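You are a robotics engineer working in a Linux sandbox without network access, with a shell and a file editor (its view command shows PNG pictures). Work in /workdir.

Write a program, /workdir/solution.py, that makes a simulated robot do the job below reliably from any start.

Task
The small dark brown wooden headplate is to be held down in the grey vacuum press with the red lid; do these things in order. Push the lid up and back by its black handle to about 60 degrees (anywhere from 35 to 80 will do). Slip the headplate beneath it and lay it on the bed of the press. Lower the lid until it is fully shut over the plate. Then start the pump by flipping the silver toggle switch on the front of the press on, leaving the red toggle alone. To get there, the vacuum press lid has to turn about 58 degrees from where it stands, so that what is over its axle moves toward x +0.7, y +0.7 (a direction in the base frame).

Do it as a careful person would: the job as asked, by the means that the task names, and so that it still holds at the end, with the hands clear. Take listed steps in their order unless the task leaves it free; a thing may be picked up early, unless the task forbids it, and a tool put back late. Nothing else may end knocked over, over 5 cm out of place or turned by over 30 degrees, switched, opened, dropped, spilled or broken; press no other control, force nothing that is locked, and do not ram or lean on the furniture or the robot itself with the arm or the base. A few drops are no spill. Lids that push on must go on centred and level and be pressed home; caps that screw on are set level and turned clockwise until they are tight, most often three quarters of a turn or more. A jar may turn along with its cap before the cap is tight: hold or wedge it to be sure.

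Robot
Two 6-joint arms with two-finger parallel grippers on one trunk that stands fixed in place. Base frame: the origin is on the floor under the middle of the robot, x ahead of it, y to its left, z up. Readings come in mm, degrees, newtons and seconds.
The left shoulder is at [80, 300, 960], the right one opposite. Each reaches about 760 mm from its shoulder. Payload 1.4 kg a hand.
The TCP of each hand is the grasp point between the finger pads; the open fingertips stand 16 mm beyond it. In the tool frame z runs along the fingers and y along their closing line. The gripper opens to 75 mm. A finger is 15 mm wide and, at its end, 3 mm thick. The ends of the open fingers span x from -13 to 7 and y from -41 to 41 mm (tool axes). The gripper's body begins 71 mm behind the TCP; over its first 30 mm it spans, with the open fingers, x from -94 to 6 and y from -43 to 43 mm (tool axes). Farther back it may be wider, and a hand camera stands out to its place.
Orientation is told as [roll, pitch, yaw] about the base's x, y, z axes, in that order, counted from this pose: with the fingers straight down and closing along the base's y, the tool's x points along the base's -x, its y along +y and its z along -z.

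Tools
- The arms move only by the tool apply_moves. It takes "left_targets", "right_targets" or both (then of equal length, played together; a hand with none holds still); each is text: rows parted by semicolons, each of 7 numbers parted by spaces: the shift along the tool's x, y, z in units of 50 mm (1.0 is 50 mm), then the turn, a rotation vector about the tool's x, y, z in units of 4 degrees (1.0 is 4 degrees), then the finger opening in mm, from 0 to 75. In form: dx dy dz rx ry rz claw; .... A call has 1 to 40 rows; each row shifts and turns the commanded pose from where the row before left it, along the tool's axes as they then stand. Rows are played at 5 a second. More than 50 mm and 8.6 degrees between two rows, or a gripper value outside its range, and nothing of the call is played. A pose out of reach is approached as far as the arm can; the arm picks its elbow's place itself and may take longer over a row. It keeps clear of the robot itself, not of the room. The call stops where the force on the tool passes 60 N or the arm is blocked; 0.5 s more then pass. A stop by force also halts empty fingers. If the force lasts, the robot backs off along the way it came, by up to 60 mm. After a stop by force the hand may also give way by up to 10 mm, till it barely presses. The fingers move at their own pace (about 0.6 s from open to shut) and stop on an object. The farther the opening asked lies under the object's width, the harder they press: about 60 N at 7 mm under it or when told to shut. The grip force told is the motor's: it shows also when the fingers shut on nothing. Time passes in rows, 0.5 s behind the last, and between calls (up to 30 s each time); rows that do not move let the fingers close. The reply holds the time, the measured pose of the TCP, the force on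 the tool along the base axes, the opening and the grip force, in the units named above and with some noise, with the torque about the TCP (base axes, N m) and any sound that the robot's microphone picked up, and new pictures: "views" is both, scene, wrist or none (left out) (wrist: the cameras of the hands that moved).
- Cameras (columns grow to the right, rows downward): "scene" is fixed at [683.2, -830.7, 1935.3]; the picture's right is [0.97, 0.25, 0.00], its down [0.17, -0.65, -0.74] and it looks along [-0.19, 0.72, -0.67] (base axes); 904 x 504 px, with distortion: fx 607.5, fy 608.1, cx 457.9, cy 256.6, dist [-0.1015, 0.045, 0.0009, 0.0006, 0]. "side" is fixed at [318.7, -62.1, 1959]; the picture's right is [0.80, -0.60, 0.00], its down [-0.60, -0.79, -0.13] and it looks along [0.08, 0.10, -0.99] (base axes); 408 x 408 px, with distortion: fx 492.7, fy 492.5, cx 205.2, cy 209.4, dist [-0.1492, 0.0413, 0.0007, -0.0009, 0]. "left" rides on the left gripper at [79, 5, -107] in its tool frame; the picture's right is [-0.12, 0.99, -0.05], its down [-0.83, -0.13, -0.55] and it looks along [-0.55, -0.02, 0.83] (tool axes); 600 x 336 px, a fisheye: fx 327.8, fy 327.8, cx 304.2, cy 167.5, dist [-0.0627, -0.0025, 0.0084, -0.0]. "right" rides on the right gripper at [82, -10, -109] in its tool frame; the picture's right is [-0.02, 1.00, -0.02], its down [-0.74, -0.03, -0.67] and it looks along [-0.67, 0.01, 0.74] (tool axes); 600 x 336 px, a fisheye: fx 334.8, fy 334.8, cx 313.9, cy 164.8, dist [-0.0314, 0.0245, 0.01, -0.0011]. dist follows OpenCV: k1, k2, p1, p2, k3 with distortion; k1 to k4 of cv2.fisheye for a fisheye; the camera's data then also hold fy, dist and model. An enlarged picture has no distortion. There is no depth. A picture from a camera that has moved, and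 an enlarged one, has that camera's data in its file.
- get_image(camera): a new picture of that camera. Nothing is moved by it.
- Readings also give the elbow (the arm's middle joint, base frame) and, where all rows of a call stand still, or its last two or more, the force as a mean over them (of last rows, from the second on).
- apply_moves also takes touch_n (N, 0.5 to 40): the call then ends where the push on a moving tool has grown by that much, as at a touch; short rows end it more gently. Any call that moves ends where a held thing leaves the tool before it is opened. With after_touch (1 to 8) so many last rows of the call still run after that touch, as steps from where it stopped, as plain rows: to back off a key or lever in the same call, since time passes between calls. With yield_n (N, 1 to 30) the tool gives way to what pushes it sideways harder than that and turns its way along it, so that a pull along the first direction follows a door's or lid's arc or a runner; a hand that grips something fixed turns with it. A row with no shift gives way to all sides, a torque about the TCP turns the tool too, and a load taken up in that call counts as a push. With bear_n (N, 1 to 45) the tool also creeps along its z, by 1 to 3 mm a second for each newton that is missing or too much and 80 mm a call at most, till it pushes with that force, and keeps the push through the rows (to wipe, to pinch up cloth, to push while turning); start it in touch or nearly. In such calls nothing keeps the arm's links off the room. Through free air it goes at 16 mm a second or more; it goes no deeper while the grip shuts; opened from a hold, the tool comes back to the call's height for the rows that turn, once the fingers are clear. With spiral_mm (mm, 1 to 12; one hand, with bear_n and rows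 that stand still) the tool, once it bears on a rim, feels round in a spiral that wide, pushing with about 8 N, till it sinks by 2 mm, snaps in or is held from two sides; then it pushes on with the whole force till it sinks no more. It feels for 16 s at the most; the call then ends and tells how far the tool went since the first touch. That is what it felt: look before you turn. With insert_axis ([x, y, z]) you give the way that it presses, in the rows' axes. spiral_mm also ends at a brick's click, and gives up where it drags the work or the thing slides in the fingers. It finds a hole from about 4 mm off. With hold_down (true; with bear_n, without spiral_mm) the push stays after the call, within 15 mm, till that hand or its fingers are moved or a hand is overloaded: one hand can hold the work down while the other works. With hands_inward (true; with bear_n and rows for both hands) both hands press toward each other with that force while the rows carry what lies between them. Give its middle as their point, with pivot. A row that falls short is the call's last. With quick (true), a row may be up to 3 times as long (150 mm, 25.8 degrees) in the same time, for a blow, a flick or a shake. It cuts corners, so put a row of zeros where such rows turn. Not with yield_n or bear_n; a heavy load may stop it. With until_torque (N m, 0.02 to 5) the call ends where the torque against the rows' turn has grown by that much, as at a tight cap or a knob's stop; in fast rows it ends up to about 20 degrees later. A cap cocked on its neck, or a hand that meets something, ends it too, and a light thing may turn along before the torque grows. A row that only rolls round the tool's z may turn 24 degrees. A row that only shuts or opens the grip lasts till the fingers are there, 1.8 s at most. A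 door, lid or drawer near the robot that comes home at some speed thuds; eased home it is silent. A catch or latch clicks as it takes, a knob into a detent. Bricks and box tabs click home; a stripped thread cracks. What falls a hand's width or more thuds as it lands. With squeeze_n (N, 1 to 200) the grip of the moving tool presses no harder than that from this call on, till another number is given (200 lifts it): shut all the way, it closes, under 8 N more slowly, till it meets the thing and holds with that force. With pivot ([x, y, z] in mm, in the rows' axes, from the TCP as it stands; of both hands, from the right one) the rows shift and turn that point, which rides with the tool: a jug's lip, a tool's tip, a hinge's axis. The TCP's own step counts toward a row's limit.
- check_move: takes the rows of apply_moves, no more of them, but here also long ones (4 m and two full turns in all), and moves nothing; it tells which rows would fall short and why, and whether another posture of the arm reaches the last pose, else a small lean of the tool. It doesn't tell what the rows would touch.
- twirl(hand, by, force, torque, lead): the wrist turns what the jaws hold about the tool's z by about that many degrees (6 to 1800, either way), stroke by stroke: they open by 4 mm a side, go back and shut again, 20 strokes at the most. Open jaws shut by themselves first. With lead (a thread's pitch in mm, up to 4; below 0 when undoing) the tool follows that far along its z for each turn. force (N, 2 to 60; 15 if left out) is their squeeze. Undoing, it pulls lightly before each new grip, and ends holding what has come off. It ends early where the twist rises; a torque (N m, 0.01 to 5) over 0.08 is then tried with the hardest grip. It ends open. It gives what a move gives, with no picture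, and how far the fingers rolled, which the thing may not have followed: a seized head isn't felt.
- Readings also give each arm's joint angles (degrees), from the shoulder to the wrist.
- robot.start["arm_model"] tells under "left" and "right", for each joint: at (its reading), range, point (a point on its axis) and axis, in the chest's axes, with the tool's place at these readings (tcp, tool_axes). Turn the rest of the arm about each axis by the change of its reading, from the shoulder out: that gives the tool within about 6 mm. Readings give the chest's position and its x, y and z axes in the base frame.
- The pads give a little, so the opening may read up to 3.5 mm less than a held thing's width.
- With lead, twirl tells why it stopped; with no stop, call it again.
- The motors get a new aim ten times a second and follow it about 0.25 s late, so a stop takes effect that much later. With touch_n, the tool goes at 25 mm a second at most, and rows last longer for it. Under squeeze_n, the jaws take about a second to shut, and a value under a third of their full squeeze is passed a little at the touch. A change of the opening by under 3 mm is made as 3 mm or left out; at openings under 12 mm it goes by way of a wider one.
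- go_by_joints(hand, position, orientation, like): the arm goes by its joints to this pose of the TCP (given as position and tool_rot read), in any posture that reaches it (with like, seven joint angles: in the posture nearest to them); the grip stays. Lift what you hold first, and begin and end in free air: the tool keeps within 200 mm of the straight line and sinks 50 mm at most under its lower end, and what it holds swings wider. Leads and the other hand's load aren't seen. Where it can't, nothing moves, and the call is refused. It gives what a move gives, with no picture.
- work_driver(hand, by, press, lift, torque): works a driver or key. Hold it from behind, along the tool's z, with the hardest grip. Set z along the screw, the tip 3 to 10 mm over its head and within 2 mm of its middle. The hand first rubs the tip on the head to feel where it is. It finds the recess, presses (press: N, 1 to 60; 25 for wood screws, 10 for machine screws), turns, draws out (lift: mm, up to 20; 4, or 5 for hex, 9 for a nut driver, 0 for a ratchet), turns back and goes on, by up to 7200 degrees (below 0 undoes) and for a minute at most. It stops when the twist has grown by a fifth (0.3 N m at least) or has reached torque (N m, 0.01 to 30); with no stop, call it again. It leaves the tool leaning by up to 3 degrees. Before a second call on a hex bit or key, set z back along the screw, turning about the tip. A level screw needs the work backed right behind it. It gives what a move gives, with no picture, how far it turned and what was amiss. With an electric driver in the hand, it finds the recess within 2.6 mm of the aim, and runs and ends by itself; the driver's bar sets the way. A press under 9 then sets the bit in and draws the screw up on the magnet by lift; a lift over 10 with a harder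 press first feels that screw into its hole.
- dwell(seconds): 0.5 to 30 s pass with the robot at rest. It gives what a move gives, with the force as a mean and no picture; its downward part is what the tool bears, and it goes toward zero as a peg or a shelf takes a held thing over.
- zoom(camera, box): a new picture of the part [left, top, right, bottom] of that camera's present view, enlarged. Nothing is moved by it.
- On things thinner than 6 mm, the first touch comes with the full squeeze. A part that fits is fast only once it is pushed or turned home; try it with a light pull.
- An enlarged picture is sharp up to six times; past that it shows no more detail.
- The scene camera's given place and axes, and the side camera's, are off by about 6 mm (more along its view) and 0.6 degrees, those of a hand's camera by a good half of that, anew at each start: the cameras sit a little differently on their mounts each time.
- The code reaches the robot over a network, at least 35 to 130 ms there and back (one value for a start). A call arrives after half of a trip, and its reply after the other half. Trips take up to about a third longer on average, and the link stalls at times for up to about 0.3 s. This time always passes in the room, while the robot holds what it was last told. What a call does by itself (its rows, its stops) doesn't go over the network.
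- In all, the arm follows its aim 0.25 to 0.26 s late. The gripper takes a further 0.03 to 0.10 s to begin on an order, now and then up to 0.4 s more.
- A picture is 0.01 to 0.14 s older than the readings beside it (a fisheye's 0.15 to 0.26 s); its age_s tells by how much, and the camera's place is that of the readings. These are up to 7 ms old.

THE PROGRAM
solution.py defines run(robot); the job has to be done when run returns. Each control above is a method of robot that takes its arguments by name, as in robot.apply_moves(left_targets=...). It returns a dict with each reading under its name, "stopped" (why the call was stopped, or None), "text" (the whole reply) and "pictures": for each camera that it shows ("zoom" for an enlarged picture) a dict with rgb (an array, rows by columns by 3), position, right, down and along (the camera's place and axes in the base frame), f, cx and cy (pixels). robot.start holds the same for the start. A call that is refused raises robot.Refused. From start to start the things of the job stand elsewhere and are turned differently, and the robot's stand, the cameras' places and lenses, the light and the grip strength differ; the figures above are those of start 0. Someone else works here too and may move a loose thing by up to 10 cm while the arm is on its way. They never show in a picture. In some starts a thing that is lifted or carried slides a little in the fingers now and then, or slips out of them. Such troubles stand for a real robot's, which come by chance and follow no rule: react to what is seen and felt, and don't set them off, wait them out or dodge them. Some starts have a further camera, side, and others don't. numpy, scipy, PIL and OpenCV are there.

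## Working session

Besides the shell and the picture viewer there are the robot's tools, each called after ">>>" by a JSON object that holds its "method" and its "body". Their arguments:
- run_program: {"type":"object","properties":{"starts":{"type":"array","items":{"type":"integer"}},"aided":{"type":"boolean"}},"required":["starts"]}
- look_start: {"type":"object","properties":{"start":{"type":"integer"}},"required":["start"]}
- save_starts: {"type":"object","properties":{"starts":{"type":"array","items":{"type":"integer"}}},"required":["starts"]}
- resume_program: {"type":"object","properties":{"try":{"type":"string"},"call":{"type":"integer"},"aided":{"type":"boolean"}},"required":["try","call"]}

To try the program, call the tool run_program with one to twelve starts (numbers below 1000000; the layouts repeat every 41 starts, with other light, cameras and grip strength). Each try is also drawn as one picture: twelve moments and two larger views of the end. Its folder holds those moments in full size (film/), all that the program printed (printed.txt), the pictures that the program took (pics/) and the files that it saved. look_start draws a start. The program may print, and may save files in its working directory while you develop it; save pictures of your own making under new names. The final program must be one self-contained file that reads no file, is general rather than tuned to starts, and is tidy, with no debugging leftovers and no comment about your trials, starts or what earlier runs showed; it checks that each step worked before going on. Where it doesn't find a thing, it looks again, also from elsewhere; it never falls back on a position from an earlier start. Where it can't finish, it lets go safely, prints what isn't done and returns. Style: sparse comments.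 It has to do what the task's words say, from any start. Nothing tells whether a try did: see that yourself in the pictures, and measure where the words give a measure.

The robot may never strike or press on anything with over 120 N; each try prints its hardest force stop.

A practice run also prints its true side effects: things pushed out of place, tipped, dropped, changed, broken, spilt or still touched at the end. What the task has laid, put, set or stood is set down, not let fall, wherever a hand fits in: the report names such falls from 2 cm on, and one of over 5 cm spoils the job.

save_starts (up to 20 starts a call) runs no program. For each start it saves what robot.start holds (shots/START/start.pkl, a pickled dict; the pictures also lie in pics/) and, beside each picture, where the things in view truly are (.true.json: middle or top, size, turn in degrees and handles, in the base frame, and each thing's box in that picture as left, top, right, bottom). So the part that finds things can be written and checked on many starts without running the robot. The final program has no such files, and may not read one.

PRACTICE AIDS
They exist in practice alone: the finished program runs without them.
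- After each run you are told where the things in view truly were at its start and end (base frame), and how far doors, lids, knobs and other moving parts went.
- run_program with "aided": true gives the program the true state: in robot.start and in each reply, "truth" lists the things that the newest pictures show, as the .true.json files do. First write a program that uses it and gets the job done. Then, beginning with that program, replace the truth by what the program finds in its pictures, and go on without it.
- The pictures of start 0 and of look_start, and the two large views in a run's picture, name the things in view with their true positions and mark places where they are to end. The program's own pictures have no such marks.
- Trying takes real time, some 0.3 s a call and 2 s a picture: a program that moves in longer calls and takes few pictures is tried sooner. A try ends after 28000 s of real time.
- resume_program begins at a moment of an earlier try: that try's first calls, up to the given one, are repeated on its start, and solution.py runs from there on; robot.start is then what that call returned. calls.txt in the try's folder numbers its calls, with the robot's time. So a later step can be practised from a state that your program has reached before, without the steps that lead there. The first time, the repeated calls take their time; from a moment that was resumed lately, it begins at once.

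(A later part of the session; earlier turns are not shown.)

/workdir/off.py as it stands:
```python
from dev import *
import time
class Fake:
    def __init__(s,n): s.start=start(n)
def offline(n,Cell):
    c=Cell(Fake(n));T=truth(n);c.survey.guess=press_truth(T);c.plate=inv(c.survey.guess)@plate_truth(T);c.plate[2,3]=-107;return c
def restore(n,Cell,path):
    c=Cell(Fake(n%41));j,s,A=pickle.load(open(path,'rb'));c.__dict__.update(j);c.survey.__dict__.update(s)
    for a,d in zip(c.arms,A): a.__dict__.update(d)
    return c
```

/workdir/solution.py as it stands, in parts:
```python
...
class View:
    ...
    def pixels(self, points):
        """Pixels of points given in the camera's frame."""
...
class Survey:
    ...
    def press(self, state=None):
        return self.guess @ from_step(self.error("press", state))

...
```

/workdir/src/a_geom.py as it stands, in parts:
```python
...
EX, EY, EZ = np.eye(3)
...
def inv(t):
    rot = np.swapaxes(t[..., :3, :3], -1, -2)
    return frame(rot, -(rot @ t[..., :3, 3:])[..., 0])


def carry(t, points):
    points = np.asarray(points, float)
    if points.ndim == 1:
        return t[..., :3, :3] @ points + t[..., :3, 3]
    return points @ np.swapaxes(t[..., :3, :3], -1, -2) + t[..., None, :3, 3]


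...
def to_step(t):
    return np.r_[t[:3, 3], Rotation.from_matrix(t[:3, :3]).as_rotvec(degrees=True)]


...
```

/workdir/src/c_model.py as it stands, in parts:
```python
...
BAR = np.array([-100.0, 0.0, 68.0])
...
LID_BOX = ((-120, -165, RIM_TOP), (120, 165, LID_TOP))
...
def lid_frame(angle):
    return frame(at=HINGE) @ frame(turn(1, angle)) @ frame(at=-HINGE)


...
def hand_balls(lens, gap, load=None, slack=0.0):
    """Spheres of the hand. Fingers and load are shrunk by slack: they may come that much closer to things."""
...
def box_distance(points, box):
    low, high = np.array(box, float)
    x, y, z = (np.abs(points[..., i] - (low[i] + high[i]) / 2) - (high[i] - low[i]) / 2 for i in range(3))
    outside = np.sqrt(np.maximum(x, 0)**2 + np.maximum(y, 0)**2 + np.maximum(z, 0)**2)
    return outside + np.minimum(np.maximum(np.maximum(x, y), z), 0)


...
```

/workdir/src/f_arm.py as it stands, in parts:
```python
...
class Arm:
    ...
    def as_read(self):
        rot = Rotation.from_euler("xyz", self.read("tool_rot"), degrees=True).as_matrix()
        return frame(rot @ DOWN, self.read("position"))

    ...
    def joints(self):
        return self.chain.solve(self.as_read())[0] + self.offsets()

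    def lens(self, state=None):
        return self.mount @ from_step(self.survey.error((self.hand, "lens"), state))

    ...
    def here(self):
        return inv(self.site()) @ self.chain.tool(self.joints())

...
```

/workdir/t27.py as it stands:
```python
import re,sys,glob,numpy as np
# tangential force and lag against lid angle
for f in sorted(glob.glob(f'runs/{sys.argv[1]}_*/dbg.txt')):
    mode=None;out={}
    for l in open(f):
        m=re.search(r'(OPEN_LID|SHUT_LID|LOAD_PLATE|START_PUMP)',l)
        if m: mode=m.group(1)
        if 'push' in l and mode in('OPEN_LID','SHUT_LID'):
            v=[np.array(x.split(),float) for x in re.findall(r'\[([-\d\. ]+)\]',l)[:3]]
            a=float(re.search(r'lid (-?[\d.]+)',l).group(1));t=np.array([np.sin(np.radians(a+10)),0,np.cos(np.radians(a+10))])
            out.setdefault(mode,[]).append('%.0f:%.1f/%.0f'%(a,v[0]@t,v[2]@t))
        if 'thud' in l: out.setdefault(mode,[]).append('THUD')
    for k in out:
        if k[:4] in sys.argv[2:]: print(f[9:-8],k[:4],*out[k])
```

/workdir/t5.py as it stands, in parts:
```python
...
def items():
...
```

>>> {"method": "run_program", "body": {"starts": [3,4,8,17,18,22,24,28], "aided": true}}

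```text
start 3: the program ran to its end; ended at 299 s after 194 calls; force stops 0; side effects: none; picture: runs/013_start3/film.png
truly, at the start (base frame, mm): vacuum press lid middle [655.0, 324.0, 997.0], turned to -0.0 degrees (shut 0.0, open 95.0); walnut headplate middle [476.0, 532.0, 859.0], turned 12.0 degrees; vacuum press bed top [656.0, 325.0, 966.0], turned -38.0 degrees; vacuum press pump switch middle [462.0, 289.0, 896.0], turned to -0.0 degrees (shut 0.0, open 50.0); vacuum press vent valve middle [525.0, 240.0, 896.0], turned to -0.0 degrees (shut 0.0, open 50.0); vacuum press diaphragm middle [656.0, 325.0, 990.0], slid to -0.0 (shut 0.0, open 20.0)
truly, at the end (base frame, mm): vacuum press lid middle [655.0, 324.0, 997.0], turned to 0.0 degrees (shut 0.0, open 95.0); walnut headplate middle [659.0, 321.0, 973.0], turned 42.0 degrees; vacuum press bed top [656.0, 325.0, 966.0], turned -38.0 degrees; vacuum press pump switch middle [462.0, 289.0, 911.0], turned to 50.0 degrees (shut 0.0, open 50.0); vacuum press vent valve middle [525.0, 240.0, 896.0], turned to -0.0 degrees (shut 0.0, open 50.0)
truly, parts that move: vacuum press lid turns from 0 (shut) to 95 (open) degrees: -0 at the start, -0 to 57.4 on the way, 0 at the end; vacuum press pump switch turns from 0 (shut) to 50 (open) degrees: -0 at the start, -0 to 50 on the way, 50 at the end; vacuum press vent valve turns from 0 (shut) to 50 (open) degrees: -0 at the start, -0 to -0 on the way, -0 at the end; vacuum press diaphragm slides from 0 (shut) to 20 (open) mm: -0 at the start, -0 to 8.5 on the way, 8.5 at the end
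Done: the headplate is in the shut press and the pump is on.

start 4: the program ran to its end; ended at 400 s after 217 calls; force stops 0; side effects: none; picture: runs/013_start4/film.png
truly, at the start (base frame, mm): vacuum press lid middle [768.0, 1.0, 1001.0], turned to -0.0 degrees (shut 0.0, open 95.0); walnut headplate middle [668.0, 274.0, 863.0], turned -62.0 degrees; vacuum press bed top [770.0, 2.0, 970.0], turned -51.0 degrees; vacuum press pump switch middle [573.0, 10.0, 901.0], turned to -0.0 degrees (shut 0.0, open 50.0); vacuum press vent valve middle [624.0, -52.0, 901.0], turned to -0.0 degrees (shut 0.0, open 50.0)
truly, at the end (base frame, mm): vacuum press lid middle [768.0, 1.0, 1001.0], turned to 0.0 degrees (shut 0.0, open 95.0); walnut headplate middle [750.0, -32.0, 977.0], turned 38.0 degrees; vacuum press bed top [770.0, 2.0, 970.0], turned -51.0 degrees; vacuum press pump switch middle [573.0, 10.0, 915.0], turned to 50.0 degrees (shut 0.0, open 50.0)
truly, parts that move: vacuum press lid turns from 0 (shut) to 95 (open) degrees: -0 at the start, -0 to 38.8 on the way, 0 at the end; vacuum press pump switch turns from 0 (shut) to 50 (open) degrees: -0 at the start, -0 to 50 on the way, 50 at the end; vacuum press vent valve turns from 0 (shut) to 50 (open) degrees: -0 at the start, -0 to -0 on the way, -0 at the end; vacuum press diaphragm slides from 0 (shut) to 20 (open) mm: -0 at the start, -0 to -0 on the way, -0 at the end
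Done: the headplate is in the shut press and the pump is on.

start 8: the program ran to its end; ended at 554 s after 352 calls; force stops 0; side effects: none; picture: runs/013_start8/film.png
truly, at the start (base frame, mm): vacuum press lid middle [808.0, 291.0, 1004.0], turned to -0.0 degrees (shut 0.0, open 95.0); walnut headplate middle [690.0, 562.0, 866.0], turned 115.0 degrees; vacuum press bed top [809.0, 293.0, 973.0], turned -44.0 degrees; vacuum press pump switch middle [613.0, 277.0, 904.0], turned to -0.0 degrees (shut 0.0, open 50.0); vacuum press vent valve middle [670.0, 221.0, 904.0], turned to -0.0 degrees (shut 0.0, open 50.0); vacuum press diaphragm middle [809.0, 293.0, 998.0], slid to -0.0 (shut 0.0, open 20.0)
truly, at the end (base frame, mm): vacuum press lid middle [828.0, 312.0, 1082.0], turned to 38.6 degrees (shut 0.0, open 95.0); walnut headplate middle [753.0, 331.0, 980.0], turned -144.0 degrees; vacuum press bed top [809.0, 293.0, 973.0], turned -44.0 degrees; vacuum press pump switch middle [613.0, 277.0, 904.0], turned to -0.0 degrees (shut 0.0, open 50.0)
truly, parts that move: vacuum press lid turns from 0 (shut) to 95 (open) degrees: -0 at the start, -0 to 42.4 on the way, 38.6 at the end; vacuum press pump switch turns from 0 (shut) to 50 (open) degrees: -0 at the start, -0 to -0 on the way, -0 at the end; vacuum press vent valve turns from 0 (shut) to 50 (open) degrees: -0 at the start, -0 to -0 on the way, -0 at the end; vacuum press diaphragm slides from 0 (shut) to 20 (open) mm: -0 at the start, -0 to 0.4 on the way, -0 at the end
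Trying again: the left hand slipped off.
Trying again: the left hand slipped off.
Trying again: the left hand slipped off.
Trying again: the left hand slipped off.
Trying again: the left hand slipped off.
Trying again: the headplate is not where it was.
Not done: the lid is not shut.

start 17: the program ran to its end; ended at 398 s after 228 calls; force stops 0; side effects: none; picture: runs/013_start17/film.png
truly, at the start (base frame, mm): vacuum press lid middle [607.0, -342.0, 1006.0], turned to -0.0 degrees (shut 0.0, open 95.0); walnut headplate middle [615.0, -66.0, 868.0], turned -113.0 degrees; vacuum press bed top [608.0, -342.0, 975.0], turned -92.0 degrees; vacuum press pump switch middle [465.0, -207.0, 906.0], turned to -0.0 degrees (shut 0.0, open 50.0); vacuum press vent valve middle [462.0, -287.0, 906.0], turned to -0.0 degrees (shut 0.0, open 50.0); vacuum press diaphragm middle [608.0, -342.0, 1000.0], slid to -0.0 (shut 0.0, open 20.0)
truly, at the end (base frame, mm): vacuum press lid middle [607.0, -342.0, 1006.0], turned to 0.0 degrees (shut 0.0, open 95.0); walnut headplate middle [609.0, -347.0, 982.0], turned 178.0 degrees; vacuum press bed top [608.0, -342.0, 975.0], turned -92.0 degrees; vacuum press pump switch middle [465.0, -207.0, 920.0], turned to 50.0 degrees (shut 0.0, open 50.0); vacuum press vent valve middle [462.0, -287.0, 906.0], turned to -0.0 degrees (shut 0.0, open 50.0); vacuum press diaphragm middle [608.0, -342.0, 991.0], slid to 8.5 (shut 0.0, open 20.0)
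truly, parts that move: vacuum press lid turns from 0 (shut) to 95 (open) degrees: -0 at the start, -0 to 58.2 on the way, 0 at the end; vacuum press pump switch turns from 0 (shut) to 50 (open) degrees: -0 at the start, -0 to 50 on the way, 50 at the end; vacuum press vent valve turns from 0 (shut) to 50 (open) degrees: -0 at the start, -0 to -0 on the way, -0 at the end; vacuum press diaphragm slides from 0 (shut) to 20 (open) mm: -0 at the start, -0 to 8.5 on the way, 8.5 at the end
Done: the headplate is in the shut press and the pump is on.

start 18: the program ran to its end; ended at 429 s after 247 calls; force stops 0; side effects: none; picture: runs/013_start18/film.png
truly, at the start (base frame, mm): vacuum press lid middle [632.0, -376.0, 1003.0], turned to -0.0 degrees (shut 0.0, open 95.0); walnut headplate middle [599.0, -110.0, 864.0], turned 87.0 degrees; vacuum press bed top [633.0, -376.0, 972.0], turned -88.0 degrees; vacuum press pump switch middle [481.0, -250.0, 902.0], turned to -0.0 degrees (shut 0.0, open 50.0); vacuum press vent valve middle [484.0, -330.0, 902.0], turned to -0.0 degrees (shut 0.0, open 50.0); vacuum press diaphragm middle [633.0, -376.0, 996.0], slid to -0.0 (shut 0.0, open 20.0)
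truly, at the end (base frame, mm): vacuum press lid middle [632.0, -376.0, 1003.0], turned to 0.0 degrees (shut 0.0, open 95.0); walnut headplate middle [643.0, -379.0, 978.0], turned -178.0 degrees; vacuum press bed top [633.0, -376.0, 972.0], turned -88.0 degrees; vacuum press pump switch middle [481.0, -250.0, 917.0], turned to 50.0 degrees (shut 0.0, open 50.0); vacuum press vent valve middle [484.0, -330.0, 902.0], turned to -0.0 degrees (shut 0.0, open 50.0); vacuum press diaphragm middle [633.0, -376.0, 987.0], slid to 8.5 (shut 0.0, open 20.0)
truly, parts that move: vacuum press lid turns from 0 (shut) to 95 (open) degrees: -0 at the start, -0 to 56.4 on the way, 0 at the end; vacuum press pump switch turns from 0 (shut) to 50 (open) degrees: -0 at the start, -0 to 50 on the way, 50 at the end; vacuum press vent valve turns from 0 (shut) to 50 (open) degrees: -0 at the start, -0 to -0 on the way, -0 at the end; vacuum press diaphragm slides from 0 (shut) to 20 (open) mm: -0 at the start, -0 to 8.5 on the way, 8.5 at the end
Trying again: the headplate slipped.
Trying again: the headplate slipped out of the fingers.
Done: the headplate is in the shut press and the pump is on.

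start 22: the program ran to its end; ended at 457 s after 268 calls; force stops 0; side effects: none; picture: runs/013_start22/film.png
truly, at the start (base frame, mm): vacuum press lid middle [627.0, -327.0, 1006.0], turned to -0.0 degrees (shut 0.0, open 95.0); walnut headplate middle [652.0, -51.0, 867.0], turned -97.0 degrees; vacuum press bed top [628.0, -327.0, 974.0], turned -89.0 degrees; vacuum press pump switch middle [478.0, -201.0, 905.0], turned to -0.0 degrees (shut 0.0, open 50.0); vacuum press vent valve middle [480.0, -281.0, 905.0], turned to -0.0 degrees (shut 0.0, open 50.0); vacuum press diaphragm middle [628.0, -327.0, 999.0], slid to -0.0 (shut 0.0, open 20.0)
truly, at the end (base frame, mm): vacuum press lid middle [627.0, -327.0, 1006.0], turned to 0.0 degrees (shut 0.0, open 95.0); walnut headplate middle [618.0, -332.0, 981.0], turned 1.0 degrees; vacuum press bed top [628.0, -327.0, 974.0], turned -89.0 degrees; vacuum press pump switch middle [478.0, -201.0, 920.0], turned to 50.0 degrees (shut 0.0, open 50.0); vacuum press vent valve middle [480.0, -281.0, 905.0], turned to -0.0 degrees (shut 0.0, open 50.0); vacuum press diaphragm middle [628.0, -327.0, 990.0], slid to 8.5 (shut 0.0, open 20.0)
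truly, parts that move: vacuum press lid turns from 0 (shut) to 95 (open) degrees: -0 at the start, -0 to 55.7 on the way, 0 at the end; vacuum press pump switch turns from 0 (shut) to 50 (open) degrees: -0 at the start, -0 to 50 on the way, 50 at the end; vacuum press vent valve turns from 0 (shut) to 50 (open) degrees: -0 at the start, -0 to -0 on the way, -0 at the end; vacuum press diaphragm slides from 0 (shut) to 20 (open) mm: -0 at the start, -0 to 8.5 on the way, 8.5 at the end
Done: the headplate is in the shut press and the pump is on.

start 24: the program ran to its end; ended at 316 s after 228 calls; force stops 0; side effects: none; picture: runs/013_start24/film.png
truly, at the start (base frame, mm): vacuum press lid middle [736.0, 270.0, 1005.0], turned to -0.0 degrees (shut 0.0, open 95.0); walnut headplate middle [438.0, 359.0, 867.0], turned 33.0 degrees; vacuum press bed top [737.0, 271.0, 974.0], turned -40.0 degrees; vacuum press pump switch middle [542.0, 241.0, 904.0], turned to -0.0 degrees (shut 0.0, open 50.0); vacuum press vent valve middle [603.0, 190.0, 904.0], turned to -0.0 degrees (shut 0.0, open 50.0); vacuum press diaphragm middle [737.0, 271.0, 998.0], slid to -0.0 (shut 0.0, open 20.0)
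truly, at the end (base frame, mm): vacuum press lid middle [736.0, 270.0, 1005.0], turned to 0.0 degrees (shut 0.0, open 95.0); walnut headplate middle [712.0, 292.0, 981.0], turned 40.0 degrees; vacuum press bed top [737.0, 271.0, 974.0], turned -40.0 degrees; vacuum press pump switch middle [542.0, 241.0, 919.0], turned to 50.0 degrees (shut 0.0, open 50.0); vacuum press vent valve middle [603.0, 190.0, 904.0], turned to -0.0 degrees (shut 0.0, open 50.0)
truly, parts that move: vacuum press lid turns from 0 (shut) to 95 (open) degrees: -0 at the start, -0 to 48 on the way, 0 at the end; vacuum press pump switch turns from 0 (shut) to 50 (open) degrees: -0 at the start, -0 to 50 on the way, 50 at the end; vacuum press vent valve turns from 0 (shut) to 50 (open) degrees: -0 at the start, -0 to -0 on the way, -0 at the end; vacuum press diaphragm slides from 0 (shut) to 20 (open) mm: -0 at the start, -0 to 8.5 on the way, 8.5 at the end
Trying again: the fingertips missed the handle.
Done: the headplate is in the shut press and the pump is on.

start 28: the program ran to its end; ended at 427 s after 264 calls; force stops 0; side effects: none; picture: runs/013_start28/film.png
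truly, at the start (base frame, mm): vacuum press lid middle [647.0, -356.0, 1001.0], turned to -0.0 degrees (shut 0.0, open 95.0); walnut headplate middle [742.0, -69.0, 863.0], turned -124.0 degrees; vacuum press bed top [649.0, -356.0, 970.0], turned -91.0 degrees; vacuum press pump switch middle [504.0, -223.0, 900.0], turned to -0.0 degrees (shut 0.0, open 50.0); vacuum press vent valve middle [502.0, -303.0, 900.0], turned to -0.0 degrees (shut 0.0, open 50.0); vacuum press diaphragm middle [649.0, -356.0, 994.0], slid to -0.0 (shut 0.0, open 20.0)
truly, at the end (base frame, mm): vacuum press lid middle [647.0, -356.0, 1001.0], turned to 0.0 degrees (shut 0.0, open 95.0); walnut headplate middle [623.0, -357.0, 977.0], turned 179.0 degrees; vacuum press bed top [649.0, -356.0, 970.0], turned -91.0 degrees; vacuum press pump switch middle [504.0, -223.0, 915.0], turned to 50.0 degrees (shut 0.0, open 50.0); vacuum press vent valve middle [502.0, -303.0, 900.0], turned to -0.0 degrees (shut 0.0, open 50.0); vacuum press diaphragm middle [649.0, -356.0, 986.0], slid to 8.5 (shut 0.0, open 20.0)
truly, parts that move: vacuum press lid turns from 0 (shut) to 95 (open) degrees: -0 at the start, -0 to 54.2 on the way, 0 at the end; vacuum press pump switch turns from 0 (shut) to 50 (open) degrees: -0 at the start, -0 to 50 on the way, 50 at the end; vacuum press vent valve turns from 0 (shut) to 50 (open) degrees: -0 at the start, -0 to -0 on the way, -0 at the end; vacuum press diaphragm slides from 0 (shut) to 20 (open) mm: -0 at the start, -0 to 8.5 on the way, 8.5 at the end
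Trying again: the headplate is not where it was.
Done: the headplate is in the shut press and the pump is on.
```

```bash
cd /workdir; grep -H "TEXT\|FORCE\|!!" runs/013_*/dbg.txt | grep -v click | cut -c1-110 | sed 's/runs.013_//; s/dbg.txt//'; ./lg 013 8 0 800 | grep -v "look s" | sed 's/ sw .*//; s/ F \[[^]]*\]//' > o1; grep -n "stroke\|BACK_OFF\|_LID\|_PLATE" o1 | cut -c1-100
```

```text
start17/:196 338.7    TEXT ['heard: thud']
start18/: 54  88.6    TEXT ['stopped in row 3 (right hand): the held thing left the tool; the 
start18/:129 251.1    TEXT ['stopped in row 1 (right hand): the held thing left the tool; the 
start18/:129 251.1   !! the headplate slipped [ 9.8 -2.5  6.1  0.8  1.  -0.7]
start18/:207 368.6    TEXT ['heard: thud']
start22/:218 383.2    TEXT ['stopped in row 3 (right hand): the held thing left the tool; the 
start22/:235 401.9    TEXT ['heard: thud']
start24/:166 236.9    TEXT ['stopped in row 3 (left hand): the held thing left the tool; the c
start28/:194 331.4    TEXT ['stopped in row 4 (right hand): the held thing left the tool; the 
start28/:212 350.5    TEXT ['heard: thud']
start3/: 49  75.2    TEXT ['stopped in row 5 (left hand): the held thing left the tool; the co
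start4/:154 291.9    TEXT ['heard: thud']
start8/: 43  71.2    TEXT ['heard: thud']
start8/:140 201.5    TEXT ['left hand out of reach, approached as far as the arm can: row 5 (r
start8/:144 207.7    TEXT ['heard: thud']
2: 4 8.4 OPEN_LID cpu 5 [lid -0.0
3: 6 8.4 stroke left [-0. 16. -8. -10. 90.] [40. 16. 12. -50. 90.] 14.4
9: 13 25.9 stroke left [0. 16. -8. -35. 90.] [36. 16. 12. -55. 90.] 14.9
34: 41 68.6 BACK_OFF cpu 11 [lid 34.1
37: 43 71.2 OPEN_LID cpu 11 [lid 0.0
38: 45 71.2 stroke left [0. 16. -8. -35. 90.] [36. 16. 12. -55. 90.] 15.0
62: 74 110.4 BACK_OFF cpu 15 [lid 36.6
64: 76 112.8 OPEN_LID cpu 15 [lid 21.7
65: 78 112.8 stroke left [0. 16. -8. -35. 90.] [36. 16. 12. -55. 90.] 15.0
89:106 152.9 BACK_OFF cpu 19 [lid 34.1
91:108 155.1 OPEN_LID cpu 19 [lid 14.6
92:110 155.1 stroke left [0. 16. -8. -35. 90.] [36. 16. 12. -55. 90.] 14.9
118:139 199.9 BACK_OFF cpu 23 [lid 42.3
121:141 202.7 OPEN_LID cpu 23 [lid 32.2
122:143 202.7 stroke left [31.9 16. 12. -45. 90.] [36. 16. 12. -55. 90.] 17.3
147:173 242.4 BACK_OFF cpu 27 [lid 41.2
149:175 245.2 OPEN_LID cpu 27 [lid 38.6
150:177 245.2 stroke None
151:177 245.2 LOAD_PLATE cpu 30 [lid 38.6
187:222 320.2 LOAD_PLATE cpu 37 [lid 38.6
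211:253 375.2 LOAD_PLATE cpu 44 [lid 38.6
234:283 423.8 LOAD_PLATE cpu 51 [lid 38.6
244:295 455.2 BACK_OFF cpu 59 [lid 38.6
245:295 455.2 LOAD_PLATE cpu 59 [lid 38.6
268:332 529.5 LOAD_PLATE cpu 67 [lid 38.6
272:336 541.4 SHUT_LID cpu 69 [lid 38.6
273:338 541.4 stroke None
274:338 541.4 SHUT_LID cpu 70 [lid 38.6
275:340 541.4 stroke None
276:340 541.4 SHUT_LID cpu 71 [lid 38.6
277:342 541.4 stroke None
278:342 541.4 SHUT_LID cpu 73 [lid 38.6
279:344 541.4 stroke None
280:344 541.4 SHUT_LID cpu 74 [lid 38.6
281:346 541.4 stroke None
282:346 541.4 SHUT_LID cpu 75 [lid 38.6
283:348 541.4 stroke None
284:348 541.4 SHUT_LID cpu 76 [lid 38.6
285:350 541.4 stroke None
286:350 541.4 SHUT_LID cpu 77 [lid 38.6
287:352 541.4 stroke None
289:352 541.4 BACK_OFF cpu 78 [lid 38.6
```

```bash
cd /workdir && sed -n '10,36p;112,120p' o1 | cut -c1-130; python t27.py 013 SHUT | sed 's/^\(start[0-9]*\) SHUT.* \(2[0-9]:[^ ]* 1[0-9]:\)/\1 \2/'
```

```text
 14 29.8 grip (5.5,) 5.2
 16 40.5 travel left [-146.3 42. 70.] [-18. 49. 85. -52. -29. 98.] [lid -0.0
 17 41.3 settle [-145.2 44.1 61.8] miss [-0.7 -2.1 -0.6 0.3 -0.1 0.]
 19 42.4 look left lid -0.0/0.4 ('jump', ([-4.5, 0.2, 1.3]), ([0. , 0.1, 0.1, -5. , -1.3, -6.4])) [lid -0.0
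 20 43.8 settle [-135.5 37.2 63.] miss [1.1 -0.8 -1.9 0.1 -0. 0.1]
 22 44.9 look left lid -0.0/0.4 ('jump', ([-0.5, 0.1, 0.4]), ([0. , 0.1, 0.1, -5. , -1.3, -6.3])) [lid -0.0
 23 46.3 settle [-127. 31.2 64.2] miss [0. 0.4 0.8 -0.3 0.1 0.1]
 25 48.5 grip (5.5,) 5.2
 26 49.2 push [2. 0. -0.] at [-121.3 27.2 65.4] off [0.4 0.4 -0.6] 4.8 [lid -0.0
 27 50.8 push [4.4 -0. -0.9] at [-120.3 27.6 65.1] off [-0.1 0.7 -3.5] 4.8 [lid -0.0
 28 51.7 push [4.5 0. -0.2] at [-120.3 27.7 65.3] off [0. 0.7 -3.3] 4.8 [lid -0.0
 29 52.7 push [4.6 0. 0.5] at [-120.4 27.8 66.] off [-0.1 0.8 -2.6] 4.8 [lid -0.0
 30 53.7 push [4.8 0. 1.2] at [-120.2 27.8 66.5] off [-0. 0.8 -2.7] 4.8 [lid -0.0
 31 54.6 push [4.9 0. 2.1] at [-120.2 27.6 66.3] off [-0.2 0.6 -3.5] 4.8 [lid -0.0
 32 55.6 push [5.1 0. 3.] at [-120.1 27.8 66.6] off [-0. 0.7 -3.2] 5.2 [lid 0.0
 33 56.6 push [5.3 0. 4.] at [-119.9 27.8 67.1] off [0.1 0.7 -2.7] 5.2 [lid 0.0
 34 57.6 push [5.5 0. 5.1] at [-120. 28. 68.4] off [-0. 1. -2.] 5.2 [lid 0.2
 35 58.4 push [5.5 -0. 5.2] at [-119.9 28.1 68.9] off [-0.2 1. -2.7] 5.2 [lid 0.4
 36 59.4 push [5.8 0. 6.4] at [-117.6 28.8 79.] off [2. 1.7 6.8] 5.2 [lid 3.0
 37 61.0 push [6.1 0. 5.1] at [-111.1 29.6 100.8] off [3.2 1.6 7.5] 5.2 [lid 8.4
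 38 62.6 push [6.3 0. 3.7] at [-103. 30.2 122.3] off [3.7 1.4 7.4] 5.2 [lid 13.8
 39 64.2 push [6.2 0. 2.2] at [-93. 31.7 144.6] off [4.1 2.1 8.9] 5.2 [lid 19.6
 40 66.0 push [5.8 0. 0.7] at [-79.2 34. 170.4] off [5.3 3.6 13.4] 5.2 [lid 26.4
 41 68.6 push [4.9 -0. -1.1] at [-62.7 38.5 199.1] off [4.4 7.2 19.] 4.8 [lid 34.1
 41 68.6 BACK_OFF cpu 11 [lid 34.1
 42 69.8 push [0. 0. 0.] at [-63.6 38.3 203.8] off [-1. -0.2 4.7] 5.2 [lid 34.8
 43 71.2 TEXT ['heard: thud']
134 187.1 push [6.1 0. 3.5] at [-108. 28.7 108.7] off [1.1 0.2 -0.1] 5.2 [lid 10.3
135 188.3 push [6.1 0. 2.9] at [-101.4 29.4 125.5] off [2.3 0.3 3.3] 5.2 [lid 14.8
136 189.7 push [6.1 -0. 1.9] at [-91.4 30.5 146.9] off [4.2 0.8 8.5] 5.2 [lid 20.3
137 191.5 push [5.7 0. 0.5] at [-79.2 33.1 170.] off [3.9 2.6 11.] 4.8 [lid 26.4
138 193.9 push [5. 0. -1.1] at [-63.6 37.1 197.4] off [3.8 5.8 17.8] 4.8 [lid 33.8
139 199.9 push [3.7 0. -2.6] at [-47.1 44.3 227.3] off [5.1 12.4 31.3] 4.8 [lid 42.3
139 199.9 BACK_OFF cpu 23 [lid 42.3
140 201.5 TEXT ['left hand out of reach, approached as far as the arm can: row 5 (row 5: the arm is stretched; short by 13.0 mm an
140 201.5 push [0. 0. 0.] at [-42.1 39.9 205.9] off [5. -4.4 -21.4] 5.2 [lid 42.4
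start17 26:-5.3/2 18:-5.5/-14 10:-3.8/-16 THUD -0:-2.2/-26 -0:-2.0/1 -0:0.0/0
start18 22:-0.5/-0 19:-0.2/-2 15:0.2/-1 10:0.5/-7 7:1.4/-2 5:1.7/-1 4:2.0/1 3:1.9/0 3:2.1/2 3:2.0/2 THUD -0:-2.0/-8 -0:0.0/1
start22 22:-0.0/0 19:0.2/1 15:0.3/-1 12:0.6/-1 8:1.0/0 5:1.1/-4 3:1.6/-1 3:1.8/1 2:1.7/-1 THUD -0:-2.0/1 -0:0.0/1
start24 20:0.1/5 17:-0.2/2 14:-0.2/-0 11:0.1/2 7:0.0/-0 6:0.4/4 5:0.1/4 3:-0.2/-3 2:0.2/1 2:0.2/2 1:0.1/2 1:-0.1/1 -0:-2.0/0 -0:0.0/1
start28 21:0.4/3 18:0.2/-0 14:0.5/-0 11:0.7/-0 8:1.0/0 6:1.2/2 4:1.1/-1 4:1.4/3 3:0.5/-0 2:0.6/0 THUD -0:0.4/14 -0:-0.4/2 -0:-1.1/-1 -0:-0.9/4 -0:-1.6/-2 -0:-1.3/1 -0:-1.4/-1 -0:-1.2/3 -0:-1.9/2 -0:-2.7/3 -0:-2.0/5 -0:0.0/1
start3 20:-0.6/-1 17:-0.3/-0 10:-0.2/-10 7:1.3/2 5:1.2/0 3:1.3/1 2:1.3/0 0:1.2/-4 -0:1.9/1 -0:-2.0/2 -0:0.0/1
start4 SHUT THUD 0:0.1/-0 -0:-1.9/-1 -0:0.0/6
```

View /workdir/runs/013_start8/film.png

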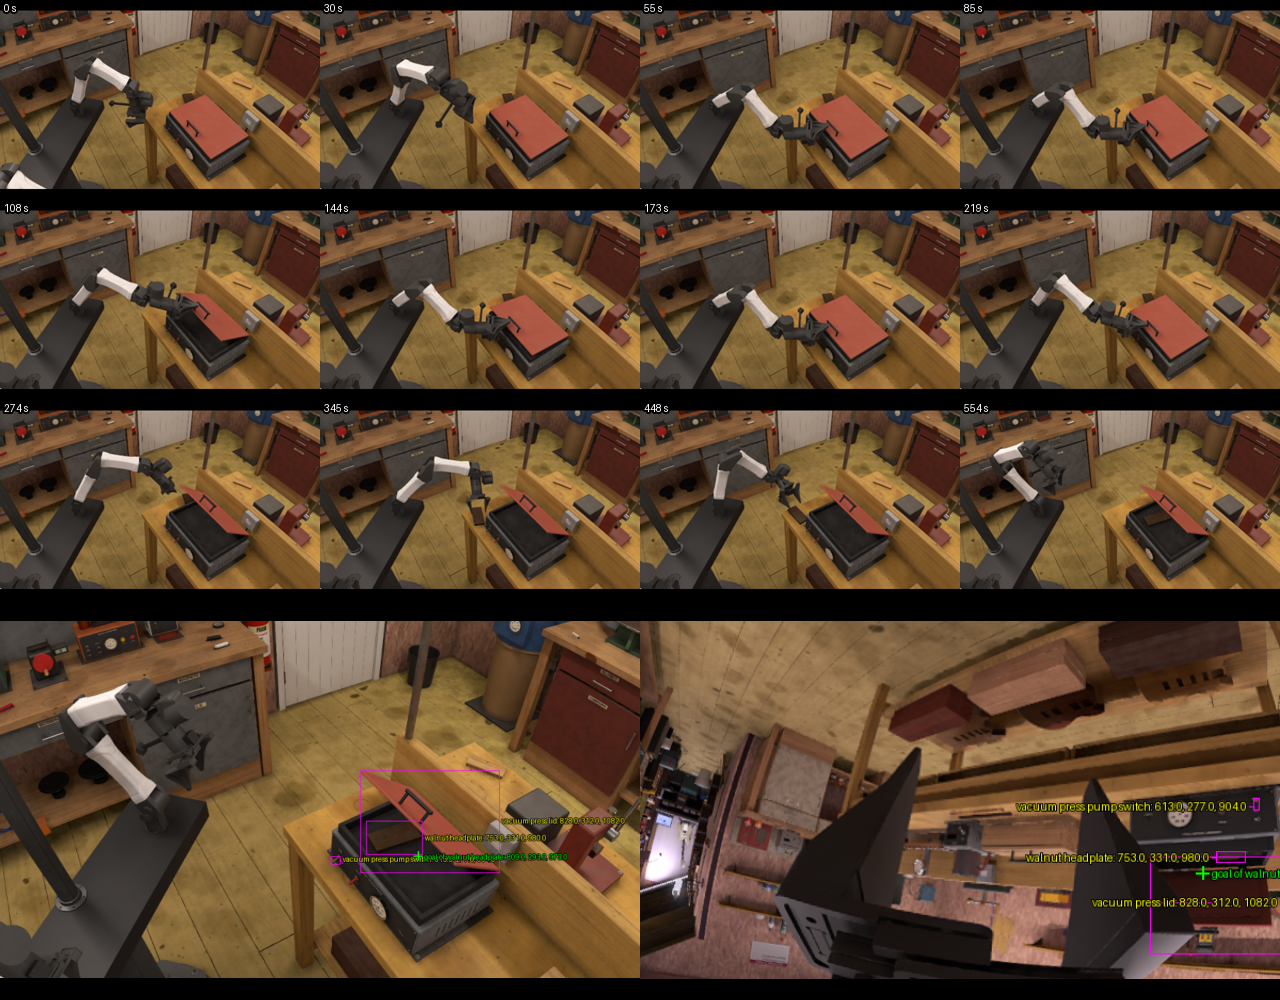

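```bash
cd /workdir && ./lg 013 8 66 14 | sed 's/ sw .*//' | cut -c1-140; ./lg 013 8 134 9 | sed 's/ sw .*//' | cut -c1-260; ls runs/013_start8/film; python - <<'E'
import cv2,glob
f=sorted(glob.glob('/workdir/runs/013_start8/film/*'))[4];im=cv2.imread(f);print(f,im.shape)
h,w=im.shape[:2];cv2.imwrite('/workdir/v/a.png',cv2.resize(im[int(h*.25):int(h*.85),int(w*.2):int(w*.85)],None,fx=2,fy=2,interpolation=cv2.INTER_CUBIC))
E
```

```text
 66 97.9 push [5.3 0. 4.] at [-120. 29.4 66.5] off [0.2 2.4 -2.7] F [-8.9 2. -3.5] 5.2 [lid 0.0
 67 99.0 push [5.5 0. 5.2] at [-119.7 29.7 68.7] off [0.4 2.6 -1.2] F [-9. 2.2 -5.7] 5.2 [lid 0.5
 68 99.9 push [5.6 0. 5.1] at [-118.6 29.9 73.3] off [0.7 2.7 -0.] F [-8.8 1.3 -6.1] 5.2 [lid 1.7
 69 101.1 push [5.7 0. 4.6] at [-114.7 30.2 89.] off [2.2 2.6 5.1] F [-8.7 2.6 -5.5] 5.2 [lid 5.6
 70 102.5 push [5.9 0. 3.5] at [-108.9 30.5 106.9] off [2.3 2.2 3.9] F [-11.8 5.4 -4.] 5.2 [lid 10.1
 71 103.9 push [5.9 0. 2.5] at [-100.5 31.7 127.9] off [3.9 2.7 7.5] F [-11.8 5.5 -4.9] 5.2 [lid 15.5
 72 105.5 push [5.7 0. 1.1] at [-89.3 33.3 150.8] off [4.6 3.5 9.3] F [-9.7 5.1 -1.] 4.8 [lid 21.6
 73 107.6 push [5.1 0. -0.5] at [-76. 36.5 176.1] off [4.4 5.9 13.1] F [-12.9 10.5 -3.] 5.2 [lid 28.0
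 74 110.4 push [4.1 -0. -2.1] at [-57.4 41.1 206.1] off [5.7 9.6 21.4] F [-12.4 10.5 0.7] 4.8 [lid 36.6
 74 110.4 BACK_OFF cpu 15 [lid 36.6
 75 111.6 push [0. 0. 0.] at [-58.9 41.1 210.1] off [-1.5 -0. 4.] F [-9.6 10.5 -3.6] 5.2 [lid 36.8
 76 112.8 OPEN_LID cpu 15 [lid 21.7
 77 112.8 look side lid 19.1/0.6 [lid 14.8
 78 112.8 look scene lid 0.0/0.4 [lid -0.0
134 187.1 push [6.1 0. 3.5] at [-108. 28.7 108.7] off [1.1 0.2 -0.1] F [-9.9 3.3 -4.8] 5.2 [lid 10.3
135 188.3 push [6.1 0. 2.9] at [-101.4 29.4 125.5] off [2.3 0.3 3.3] F [-10.8 4.6 -3.6] 5.2 [lid 14.8
136 189.7 push [6.1 -0. 1.9] at [-91.4 30.5 146.9] off [4.2 0.8 8.5] F [-10. 3.6 -2.5] 5.2 [lid 20.3
137 191.5 push [5.7 0. 0.5] at [-79.2 33.1 170.] off [3.9 2.6 11.] F [-11.6 5.6 -1.5] 4.8 [lid 26.4
138 193.9 push [5. 0. -1.1] at [-63.6 37.1 197.4] off [3.8 5.8 17.8] F [-12.2 9.2 0.1] 4.8 [lid 33.8
139 199.9 push [3.7 0. -2.6] at [-47.1 44.3 227.3] off [5.1 12.4 31.3] F [-10.2 6.2 5.1] 4.8 [lid 42.3
139 199.9 BACK_OFF cpu 23 [lid 42.3
140 201.5 TEXT ['left hand out of reach, approached as far as the arm can: row 5 (row 5: the arm is stretched; short by 13.0 mm and 1.0 degrees)']
140 201.5 push [0. 0. 0.] at [-42.1 39.9 205.9] off [5. -4.4 -21.4] F [-1.7 1.4 -0.3] 5.2 [lid 42.4
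00_0s.png
01_30s.png
02_55s.png
03_85s.png
04_108s.png
05_144s.png
06_173s.png
07_219s.png
08_274s.png
09_345s.png
10_448s.png
11_554s.png
/workdir/runs/013_start8/film/04_108s.png (400, 640, 3)
```

View /workdir/v/a.png

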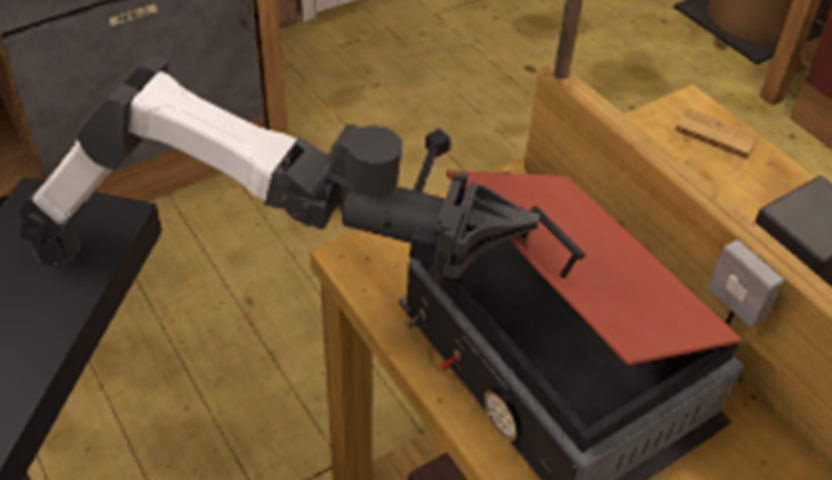

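```bash
cd /workdir && ./lg 013 8 0 800 | grep "look left\|travel left\|carry" | sed 's/ sw .*//; s/, / /g; s/[()]//g' | cut -c1-130 | sed -n '1,8p;18,50p'; for s in 4 24; do ./lg 013 $s 0 800 | awk '/LOAD_PLATE/{exit} {print}' | grep "push\|look [lr]" | tail -7 | sed 's/ sw .*//; s/, / /g; s/[()]//g' | cut -c1-140; done
```

```text
 8 19.9 travel left [-263.3 216. 144.] [-7. 16. 58. 71. -3. -8.] [lid -0.0
 10 20.9 look left lid -0.0/0.4 'jump' [-5.4 -0.6 15.4] [0.2 -0.1 -0.1 -4.7 -1.4 -6.8] [lid -0.0
 11 24.8 travel left [-272.4 100.6 121.2] [-17. 33. 44. 66. -21. -73.] [lid -0.0
 13 25.9 look left lid 0.0/0.4 'jump' [1.5 -1.7 -2.7] [0.3 0.1 -0.  -4.7 -1.  -6.6] [lid -0.0
 16 40.5 travel left [-146.3 42. 70.] [-18. 49. 85. -52. -29. 98.] [lid -0.0
 19 42.4 look left lid -0.0/0.4 'jump' [-4.5 0.2 1.3] [0.  0.1 0.1 -5.  -1.3 -6.4] [lid -0.0
 22 44.9 look left lid -0.0/0.4 'jump' [-0.5 0.1 0.4] [0.  0.1 0.1 -5.  -1.3 -6.3] [lid -0.0
 46 79.5 travel left [-144.2 47.2 79.] [-18. 48. 85. -53. -29. 99.] [lid -0.0
148 210.8 look left lid -0.2/0.4 'jump' [3.6 -1.1 -3.3] [0.  0.3 0.3 -4.8 -1.7 -5.8] [lid -0.0
153 216.9 look left lid -0.0/0.4 'jump' [-0.5 2.1 2.] [0.1 0.3 0.2 -5.1 -1.6 -6.1] [lid -0.0
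179 258.9 travel left [-394.8 422.7 114.1] [0. -31. 105. 74. -0. 0.] [lid 38.6
183 277.4 travel left [94.8 280.4 -46.3] [21. 59. 47. 26. 10. 100.] [lid 38.6
187 280.2 look left lid 38.5/0.4 'jump' [3.  -1.3 -4.8] [-0.1 0.9 0.3 -4.7 -1.9 -6.8] [lid 38.6
196 288.0 look left lid 38.5/0.4 'jump' [-2.9 0.1 1.9] [-0.1 1.2 0.9 -5.6 -1.4 -6.6] [lid 38.6
223 327.4 travel left [-391.8 422.5 119.1] [0. -30. 105. 75. 0. 0.] [lid 38.6
226 343.1 travel left [-129.7 262. -45.2] [20. 51. 51. 74. 47. 84.] [lid 38.6
230 346.4 look left lid 38.4/0.4 'jump' [2.4 0.7 -0.3] [0.  1.  0.7 -5.6 -1.1 -6.2] [lid 38.6
234 350.1 look left lid 38.4/0.4 'jump' [-1.3 -0.1 0.7] [0.3 0.9 1.1 -6.2 -1.4 -6.6] [lid 38.6
243 365.4 carry left [-123.7 270.4 -49.1] to [-123.9 269.5 -49.9] [19. 31. 89. 28. 38. 45.] [lid 38.6
254 382.6 travel left [-395.3 420.7 125.6] [-1. -30. 104. 75. -1. -1.] [lid 38.6
257 398.0 travel left [-123.6 324.2 -59.5] [34. 30. 117. -23. 69. 32.] [lid 38.6
260 399.9 look left lid 38.4/0.4 'jump' [0.1 0.1 0.] [0.1 0.9 0.8 -5.7 -1.4 -6.4] [lid 38.6
263 403.1 look left lid 38.4/0.4 'jump' [-0.8 1.4 -0.] [0.1 0.8 0.8 -5.7 -1.1 -6.3] [lid 38.6
272 413.2 carry left [-121.3 323.1 -55.8] to [-122.7 323.3 -58.4] [34. 30. 117. -27. 70. 30.] [lid 38.6
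285 434.0 travel left [-392.9 427.3 119.3] [1. -30. 105. 75. 0. 1.] [lid 38.6
288 449.5 travel left [-120.9 319.4 -51.5] [34. 30. 115. -21. 70. 31.] [lid 38.6
291 451.4 look left lid 38.5/0.4 'jump' [0.1 0.1 0.3] [0.1 0.8 0.8 -5.6 -1.  -6.3] [lid 38.6
295 455.2 look left lid 38.5/0.4 'jump' [-0.  -0.4 -0.3] [0.1 0.8 0.9 -5.6 -1.  -6.4] [lid 38.6
297 466.3 travel left [-391.5 426.8 115.2] [2. -29. 105. 75. 1. 1.] [lid 38.6
300 481.8 travel left [-117.9 319.1 -48.9] [34. 30. 114. -22. 70. 31.] [lid 38.6
303 483.7 look left lid 38.5/0.4 'jump' [-0.1 -0.1 0.3] [0.1 0.8 0.9 -5.6 -0.9 -6.4] [lid 38.6
307 487.6 look left lid 38.5/0.4 'jump' [-0.  0.2 0.1] [0.1 0.8 0.9 -5.7 -1.  -6.4] [lid 38.6
318 517.2 carry left [-57.1 81.9 52.7] to [-52. 79.1 44.5] [-8. 56. 44. 12. -43. -14.] [lid 38.6
334 541.4 travel left [-393.8 423.7 124.1] [-1. -30. 104. 75. -1. -1.] [lid 38.6
 40 66.2 push [4.9 0. -0.5] at [-87.9 8.1 149.2] off [3.6 1.1 5.3] F [-14.8 2.5 -0.9] 5.4 [lid 22.6
 41 67.9 push [4.4 0. -1.6] at [-78.8 7.8 163.1] off [1.7 0.8 1.8] F [-13. 1.2 0.8] 5.4 [lid 26.7
 42 69.7 push [4. 0. -2.3] at [-69.7 7.6 174.9] off [1.5 0.6 1.1] F [-16.3 3.6 0.4] 5.4 [lid 30.4
 43 71.6 push [3.6 0. -2.8] at [-59.7 7.5 186.2] off [1.8 0.5 1.] F [-14. 2.6 0.6] 5.4 [lid 34.1
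 44 74.0 push [3.1 -0. -3.3] at [-48.5 7.3 197.4] off [2.6 0.3 1.5] F [-15.7 3.7 0.8] 5.4 [lid 37.9
 45 75.6 push [0. 0. 0.] at [-46.3 4.8 203.5] off [2.2 -2.6 6.1] F [-13.6 3.6 -2.2] 5.8 [lid 38.8
 48 77.8 look right lid 37.5/0.4 'jump' [3.1 4.  0.5] [-0.1 0.1 0.4 0.7 -0.9 -3.] [lid 37.5
 98 118.0 push [5.8 0. -0.8] at [-40.9 30.7 207.5] off [-0.7 0.9 -2.9] F [-10.2 5.9 -2.8] 6.0 [lid 38.6
 99 119.4 push [5.8 0. -1.] at [-32. 31.5 215.] off [-0.2 1. -2.1] F [-11. 7.1 -3.4] 6.0 [lid 41.4
100 120.9 push [5.8 0. -1.3] at [-21.6 32. 222.2] off [-0. 0.8 -2.1] F [-10.7 7.7 -3.9] 6.0 [lid 44.4
101 122.7 push [5.6 0. -1.7] at [-10.8 32.5 229.7] off [0.3 0.6 -1.3] F [-7. 0.6 1.4] 6.0 [lid 47.5
102 123.9 push [5.7 0. -1.7] at [-9. 32.6 230.6] off [0.6 0.6 -1.3] F [-11.3 5.7 -1.5] 6.0 [lid 48.0
103 125.0 push [0. 0. 0.] at [-11.6 30.1 232.3] off [-2.5 -2.5 1.7] F [5.6 -9.4 9.5] 6.0 [lid 48.0
106 127.4 look left lid 47.9/0.4 'jump' [0.5 -0.2 -1.6] [-0.2 0.5 0.2 2.1 -1.2 -0.7] [lid 47.4
```

```bash
cd /workdir && cat > t30.py <<'E'
from off import *
from i_job import *
for f,ang in (('041',34.1),('074',36.6),('139',42.3)):
    c=restore(8,Job,f'runs/013_start8/s{f}.pkl');a=c.arms[0];H=a.here()
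    B=hand_balls(a.lens(),5.5);P=carry(inv(lid_frame(ang))@H,B[:,:3]);d=box_distance(P,LID_BOX)-B[:,3]
    print(f,a.joints(),'z',H[:3,2]*100,'y',H[:3,1]*100)
    for i in np.argsort(d)[:3]: print('   ',B[i],P[i],d[i].round(1))
    L=inv(H)@lid_frame(ang);print('   bar in tool',carry(L,[BAR+y*EY for y in (10,20,30,42)]).tolist().__repr__()[:0],carry(L,[BAR+y*EY for y in (20,30,42)]).ravel(),'post',carry(L,[(-100,35,z) for z in (60,50)]).ravel())
    print('   tip in lid',carry(inv(L),[(7,0,16),(-5.5,0,16)]).ravel(), 'aim',to_step(inv(a.as_read())@a.aim))
E
python t30.py
```

```text
041 [-6.1 47.  45.6  0.7 -2.3 83.5] z [ 64.  -76.6  -6. ] y [12.4  2.6 99.2]
    [ -5.  -15.8 -38.   12. ] [-144.2   64.1   37.6] 12.5
    [ -1.  -10.8 -24.    8. ] [-135.8   56.    47.7] 13.0
    [  88.1    2.8 -115.1   21. ] [-131.7  183.4   61.3] 14.1
   bar in tool  [ 7.4 -9.8 30.  13.8 -9.6 22.4 21.5 -9.3 13.2] post [ 14.3 -16.6  16.1  11.  -25.5  13. ]
   tip in lid [-112.6   30.8   72.3 -121.3   22.8   68.1] aim [ 23.5 -37.2   5.7   4.5   2.5  -0.9]
074 [-5.3 48.2 41.5  4.1 -0.6 83. ] z [ 62.9 -77.4  -6.7] y [13.7  2.6 99. ]
    [ -1.  -10.8 -24.    8. ] [-136.4   58.8   45.3] 12.0
    [ -5.  -15.8 -38.   12. ] [-144.4   67.    35. ] 12.4
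    [  88.1    2.8 -115.1   21. ] [-131.4  186.    59.8] 14.3
   bar in tool  [ 7.6 -9.4 33.2 13.9 -9.1 25.4 21.5 -8.8 16.2] post [ 14.2 -16.   19.   10.6 -24.7  15.8]
   tip in lid [-114.3   33.2   70.5 -122.9   25.3   66. ] aim [ 17.  -53.    9.6   6.7   1.8  -1.3]
139 [-3.6 56.2 20.9 16.8  2.9 81.2] z [ 60.2 -79.5  -7. ] y [16.7  4.  98.5]
    [  88.     2.8 -115.    21. ] [-134.8  189.1   57.9] 16.1
    [  1.   -8.8 -10.    6. ] [-136.2   52.5   49.7] 16.7
    [ -1.  -10.8 -24.    8. ] [-143.4   62.4   42.3] 16.9
   bar in tool  [ 13.5 -14.2  40.2  19.6 -13.8  32.2  26.9 -13.4  22.7] post [ 19.3 -20.4  25.4  15.2 -28.8  21.9]
   tip in lid [-124.1   35.8   68.7 -132.6   28.3   63.6] aim [ 17.  -70.1  15.    8.6   1.5  -1.8]
```

```bash
cd /workdir && sed -n '72,76p' runs/013_start8/calls.txt | cut -c1-100; python - <<'E'
from off import *
from i_job import *
c=restore(8,Job,'runs/013_start8/s074.pkl');B={}
for k,v in c.cameras.items():
    p=v.pixels(carry(inv(v.pose)@c.survey.press(),(-60,100,190)));h=v.focal[0]*130/np.linalg.norm(carry(inv(v.pose)@c.survey.press(),(-60,100,190)))
    B[k]=[int(x) for x in np.r_[np.maximum(p-h,0),np.minimum(p+h,v.size)]]
open('solution.py','w').write(f'''
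def run(robot):
    for k,b in {B}.items(): robot.zoom(camera=k,box=b)
    robot.get_image(camera="left")
''');print(B)
E
```

```text
72 105.5 s apply_moves
73 107.6 s apply_moves
74 110.4 s apply_moves
75 111.6 s apply_moves
76 112.8 s apply_moves
{'side': [124, 194, 241, 311], 'scene': [463, 151, 621, 309]}
```

>>> {"method": "resume_program", "body": {"try": "013_start8", "call": 74}}

```text
start 8: the program ran to its end; ended at 111 s after 3 calls; force stops 0; side effects: vacuum press lid is still touched; picture: runs/014_start8/film.png
truly, at the start (base frame, mm): vacuum press lid middle [808.0, 291.0, 1004.0], turned to -0.0 degrees (shut 0.0, open 95.0); walnut headplate middle [690.0, 562.0, 866.0], turned 115.0 degrees; vacuum press bed top [809.0, 293.0, 973.0], turned -44.0 degrees; vacuum press pump switch middle [613.0, 277.0, 904.0], turned to -0.0 degrees (shut 0.0, open 50.0); vacuum press vent valve middle [670.0, 221.0, 904.0], turned to -0.0 degrees (shut 0.0, open 50.0); vacuum press diaphragm middle [809.0, 293.0, 998.0], slid to -0.0 (shut 0.0, open 20.0)
truly, at the end (base frame, mm): vacuum press lid middle [826.0, 310.0, 1078.0], turned to 36.6 degrees (shut 0.0, open 95.0); walnut headplate middle [690.0, 562.0, 866.0], turned 115.0 degrees; vacuum press bed top [809.0, 293.0, 973.0], turned -44.0 degrees; vacuum press pump switch middle [613.0, 277.0, 904.0], turned to -0.0 degrees (shut 0.0, open 50.0); vacuum press diaphragm middle [825.0, 309.0, 1072.0], slid to -0.0 (shut 0.0, open 20.0); vacuum press vent valve middle [670.0, 221.0, 904.0], turned to -0.0 degrees (shut 0.0, open 50.0)
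truly, parts that move: vacuum press lid turns from 0 (shut) to 95 (open) degrees: -0 at the start, -0 to 36.6 on the way, 36.6 at the end; vacuum press pump switch turns from 0 (shut) to 50 (open) degrees: -0 at the start, -0 to -0 on the way, -0 at the end; vacuum press vent valve turns from 0 (shut) to 50 (open) degrees: -0 at the start, -0 to -0 on the way, -0 at the end; vacuum press diaphragm slides from 0 (shut) to 20 (open) mm: -0 at the start, -0 to 0.2 on the way, -0 at the end
```

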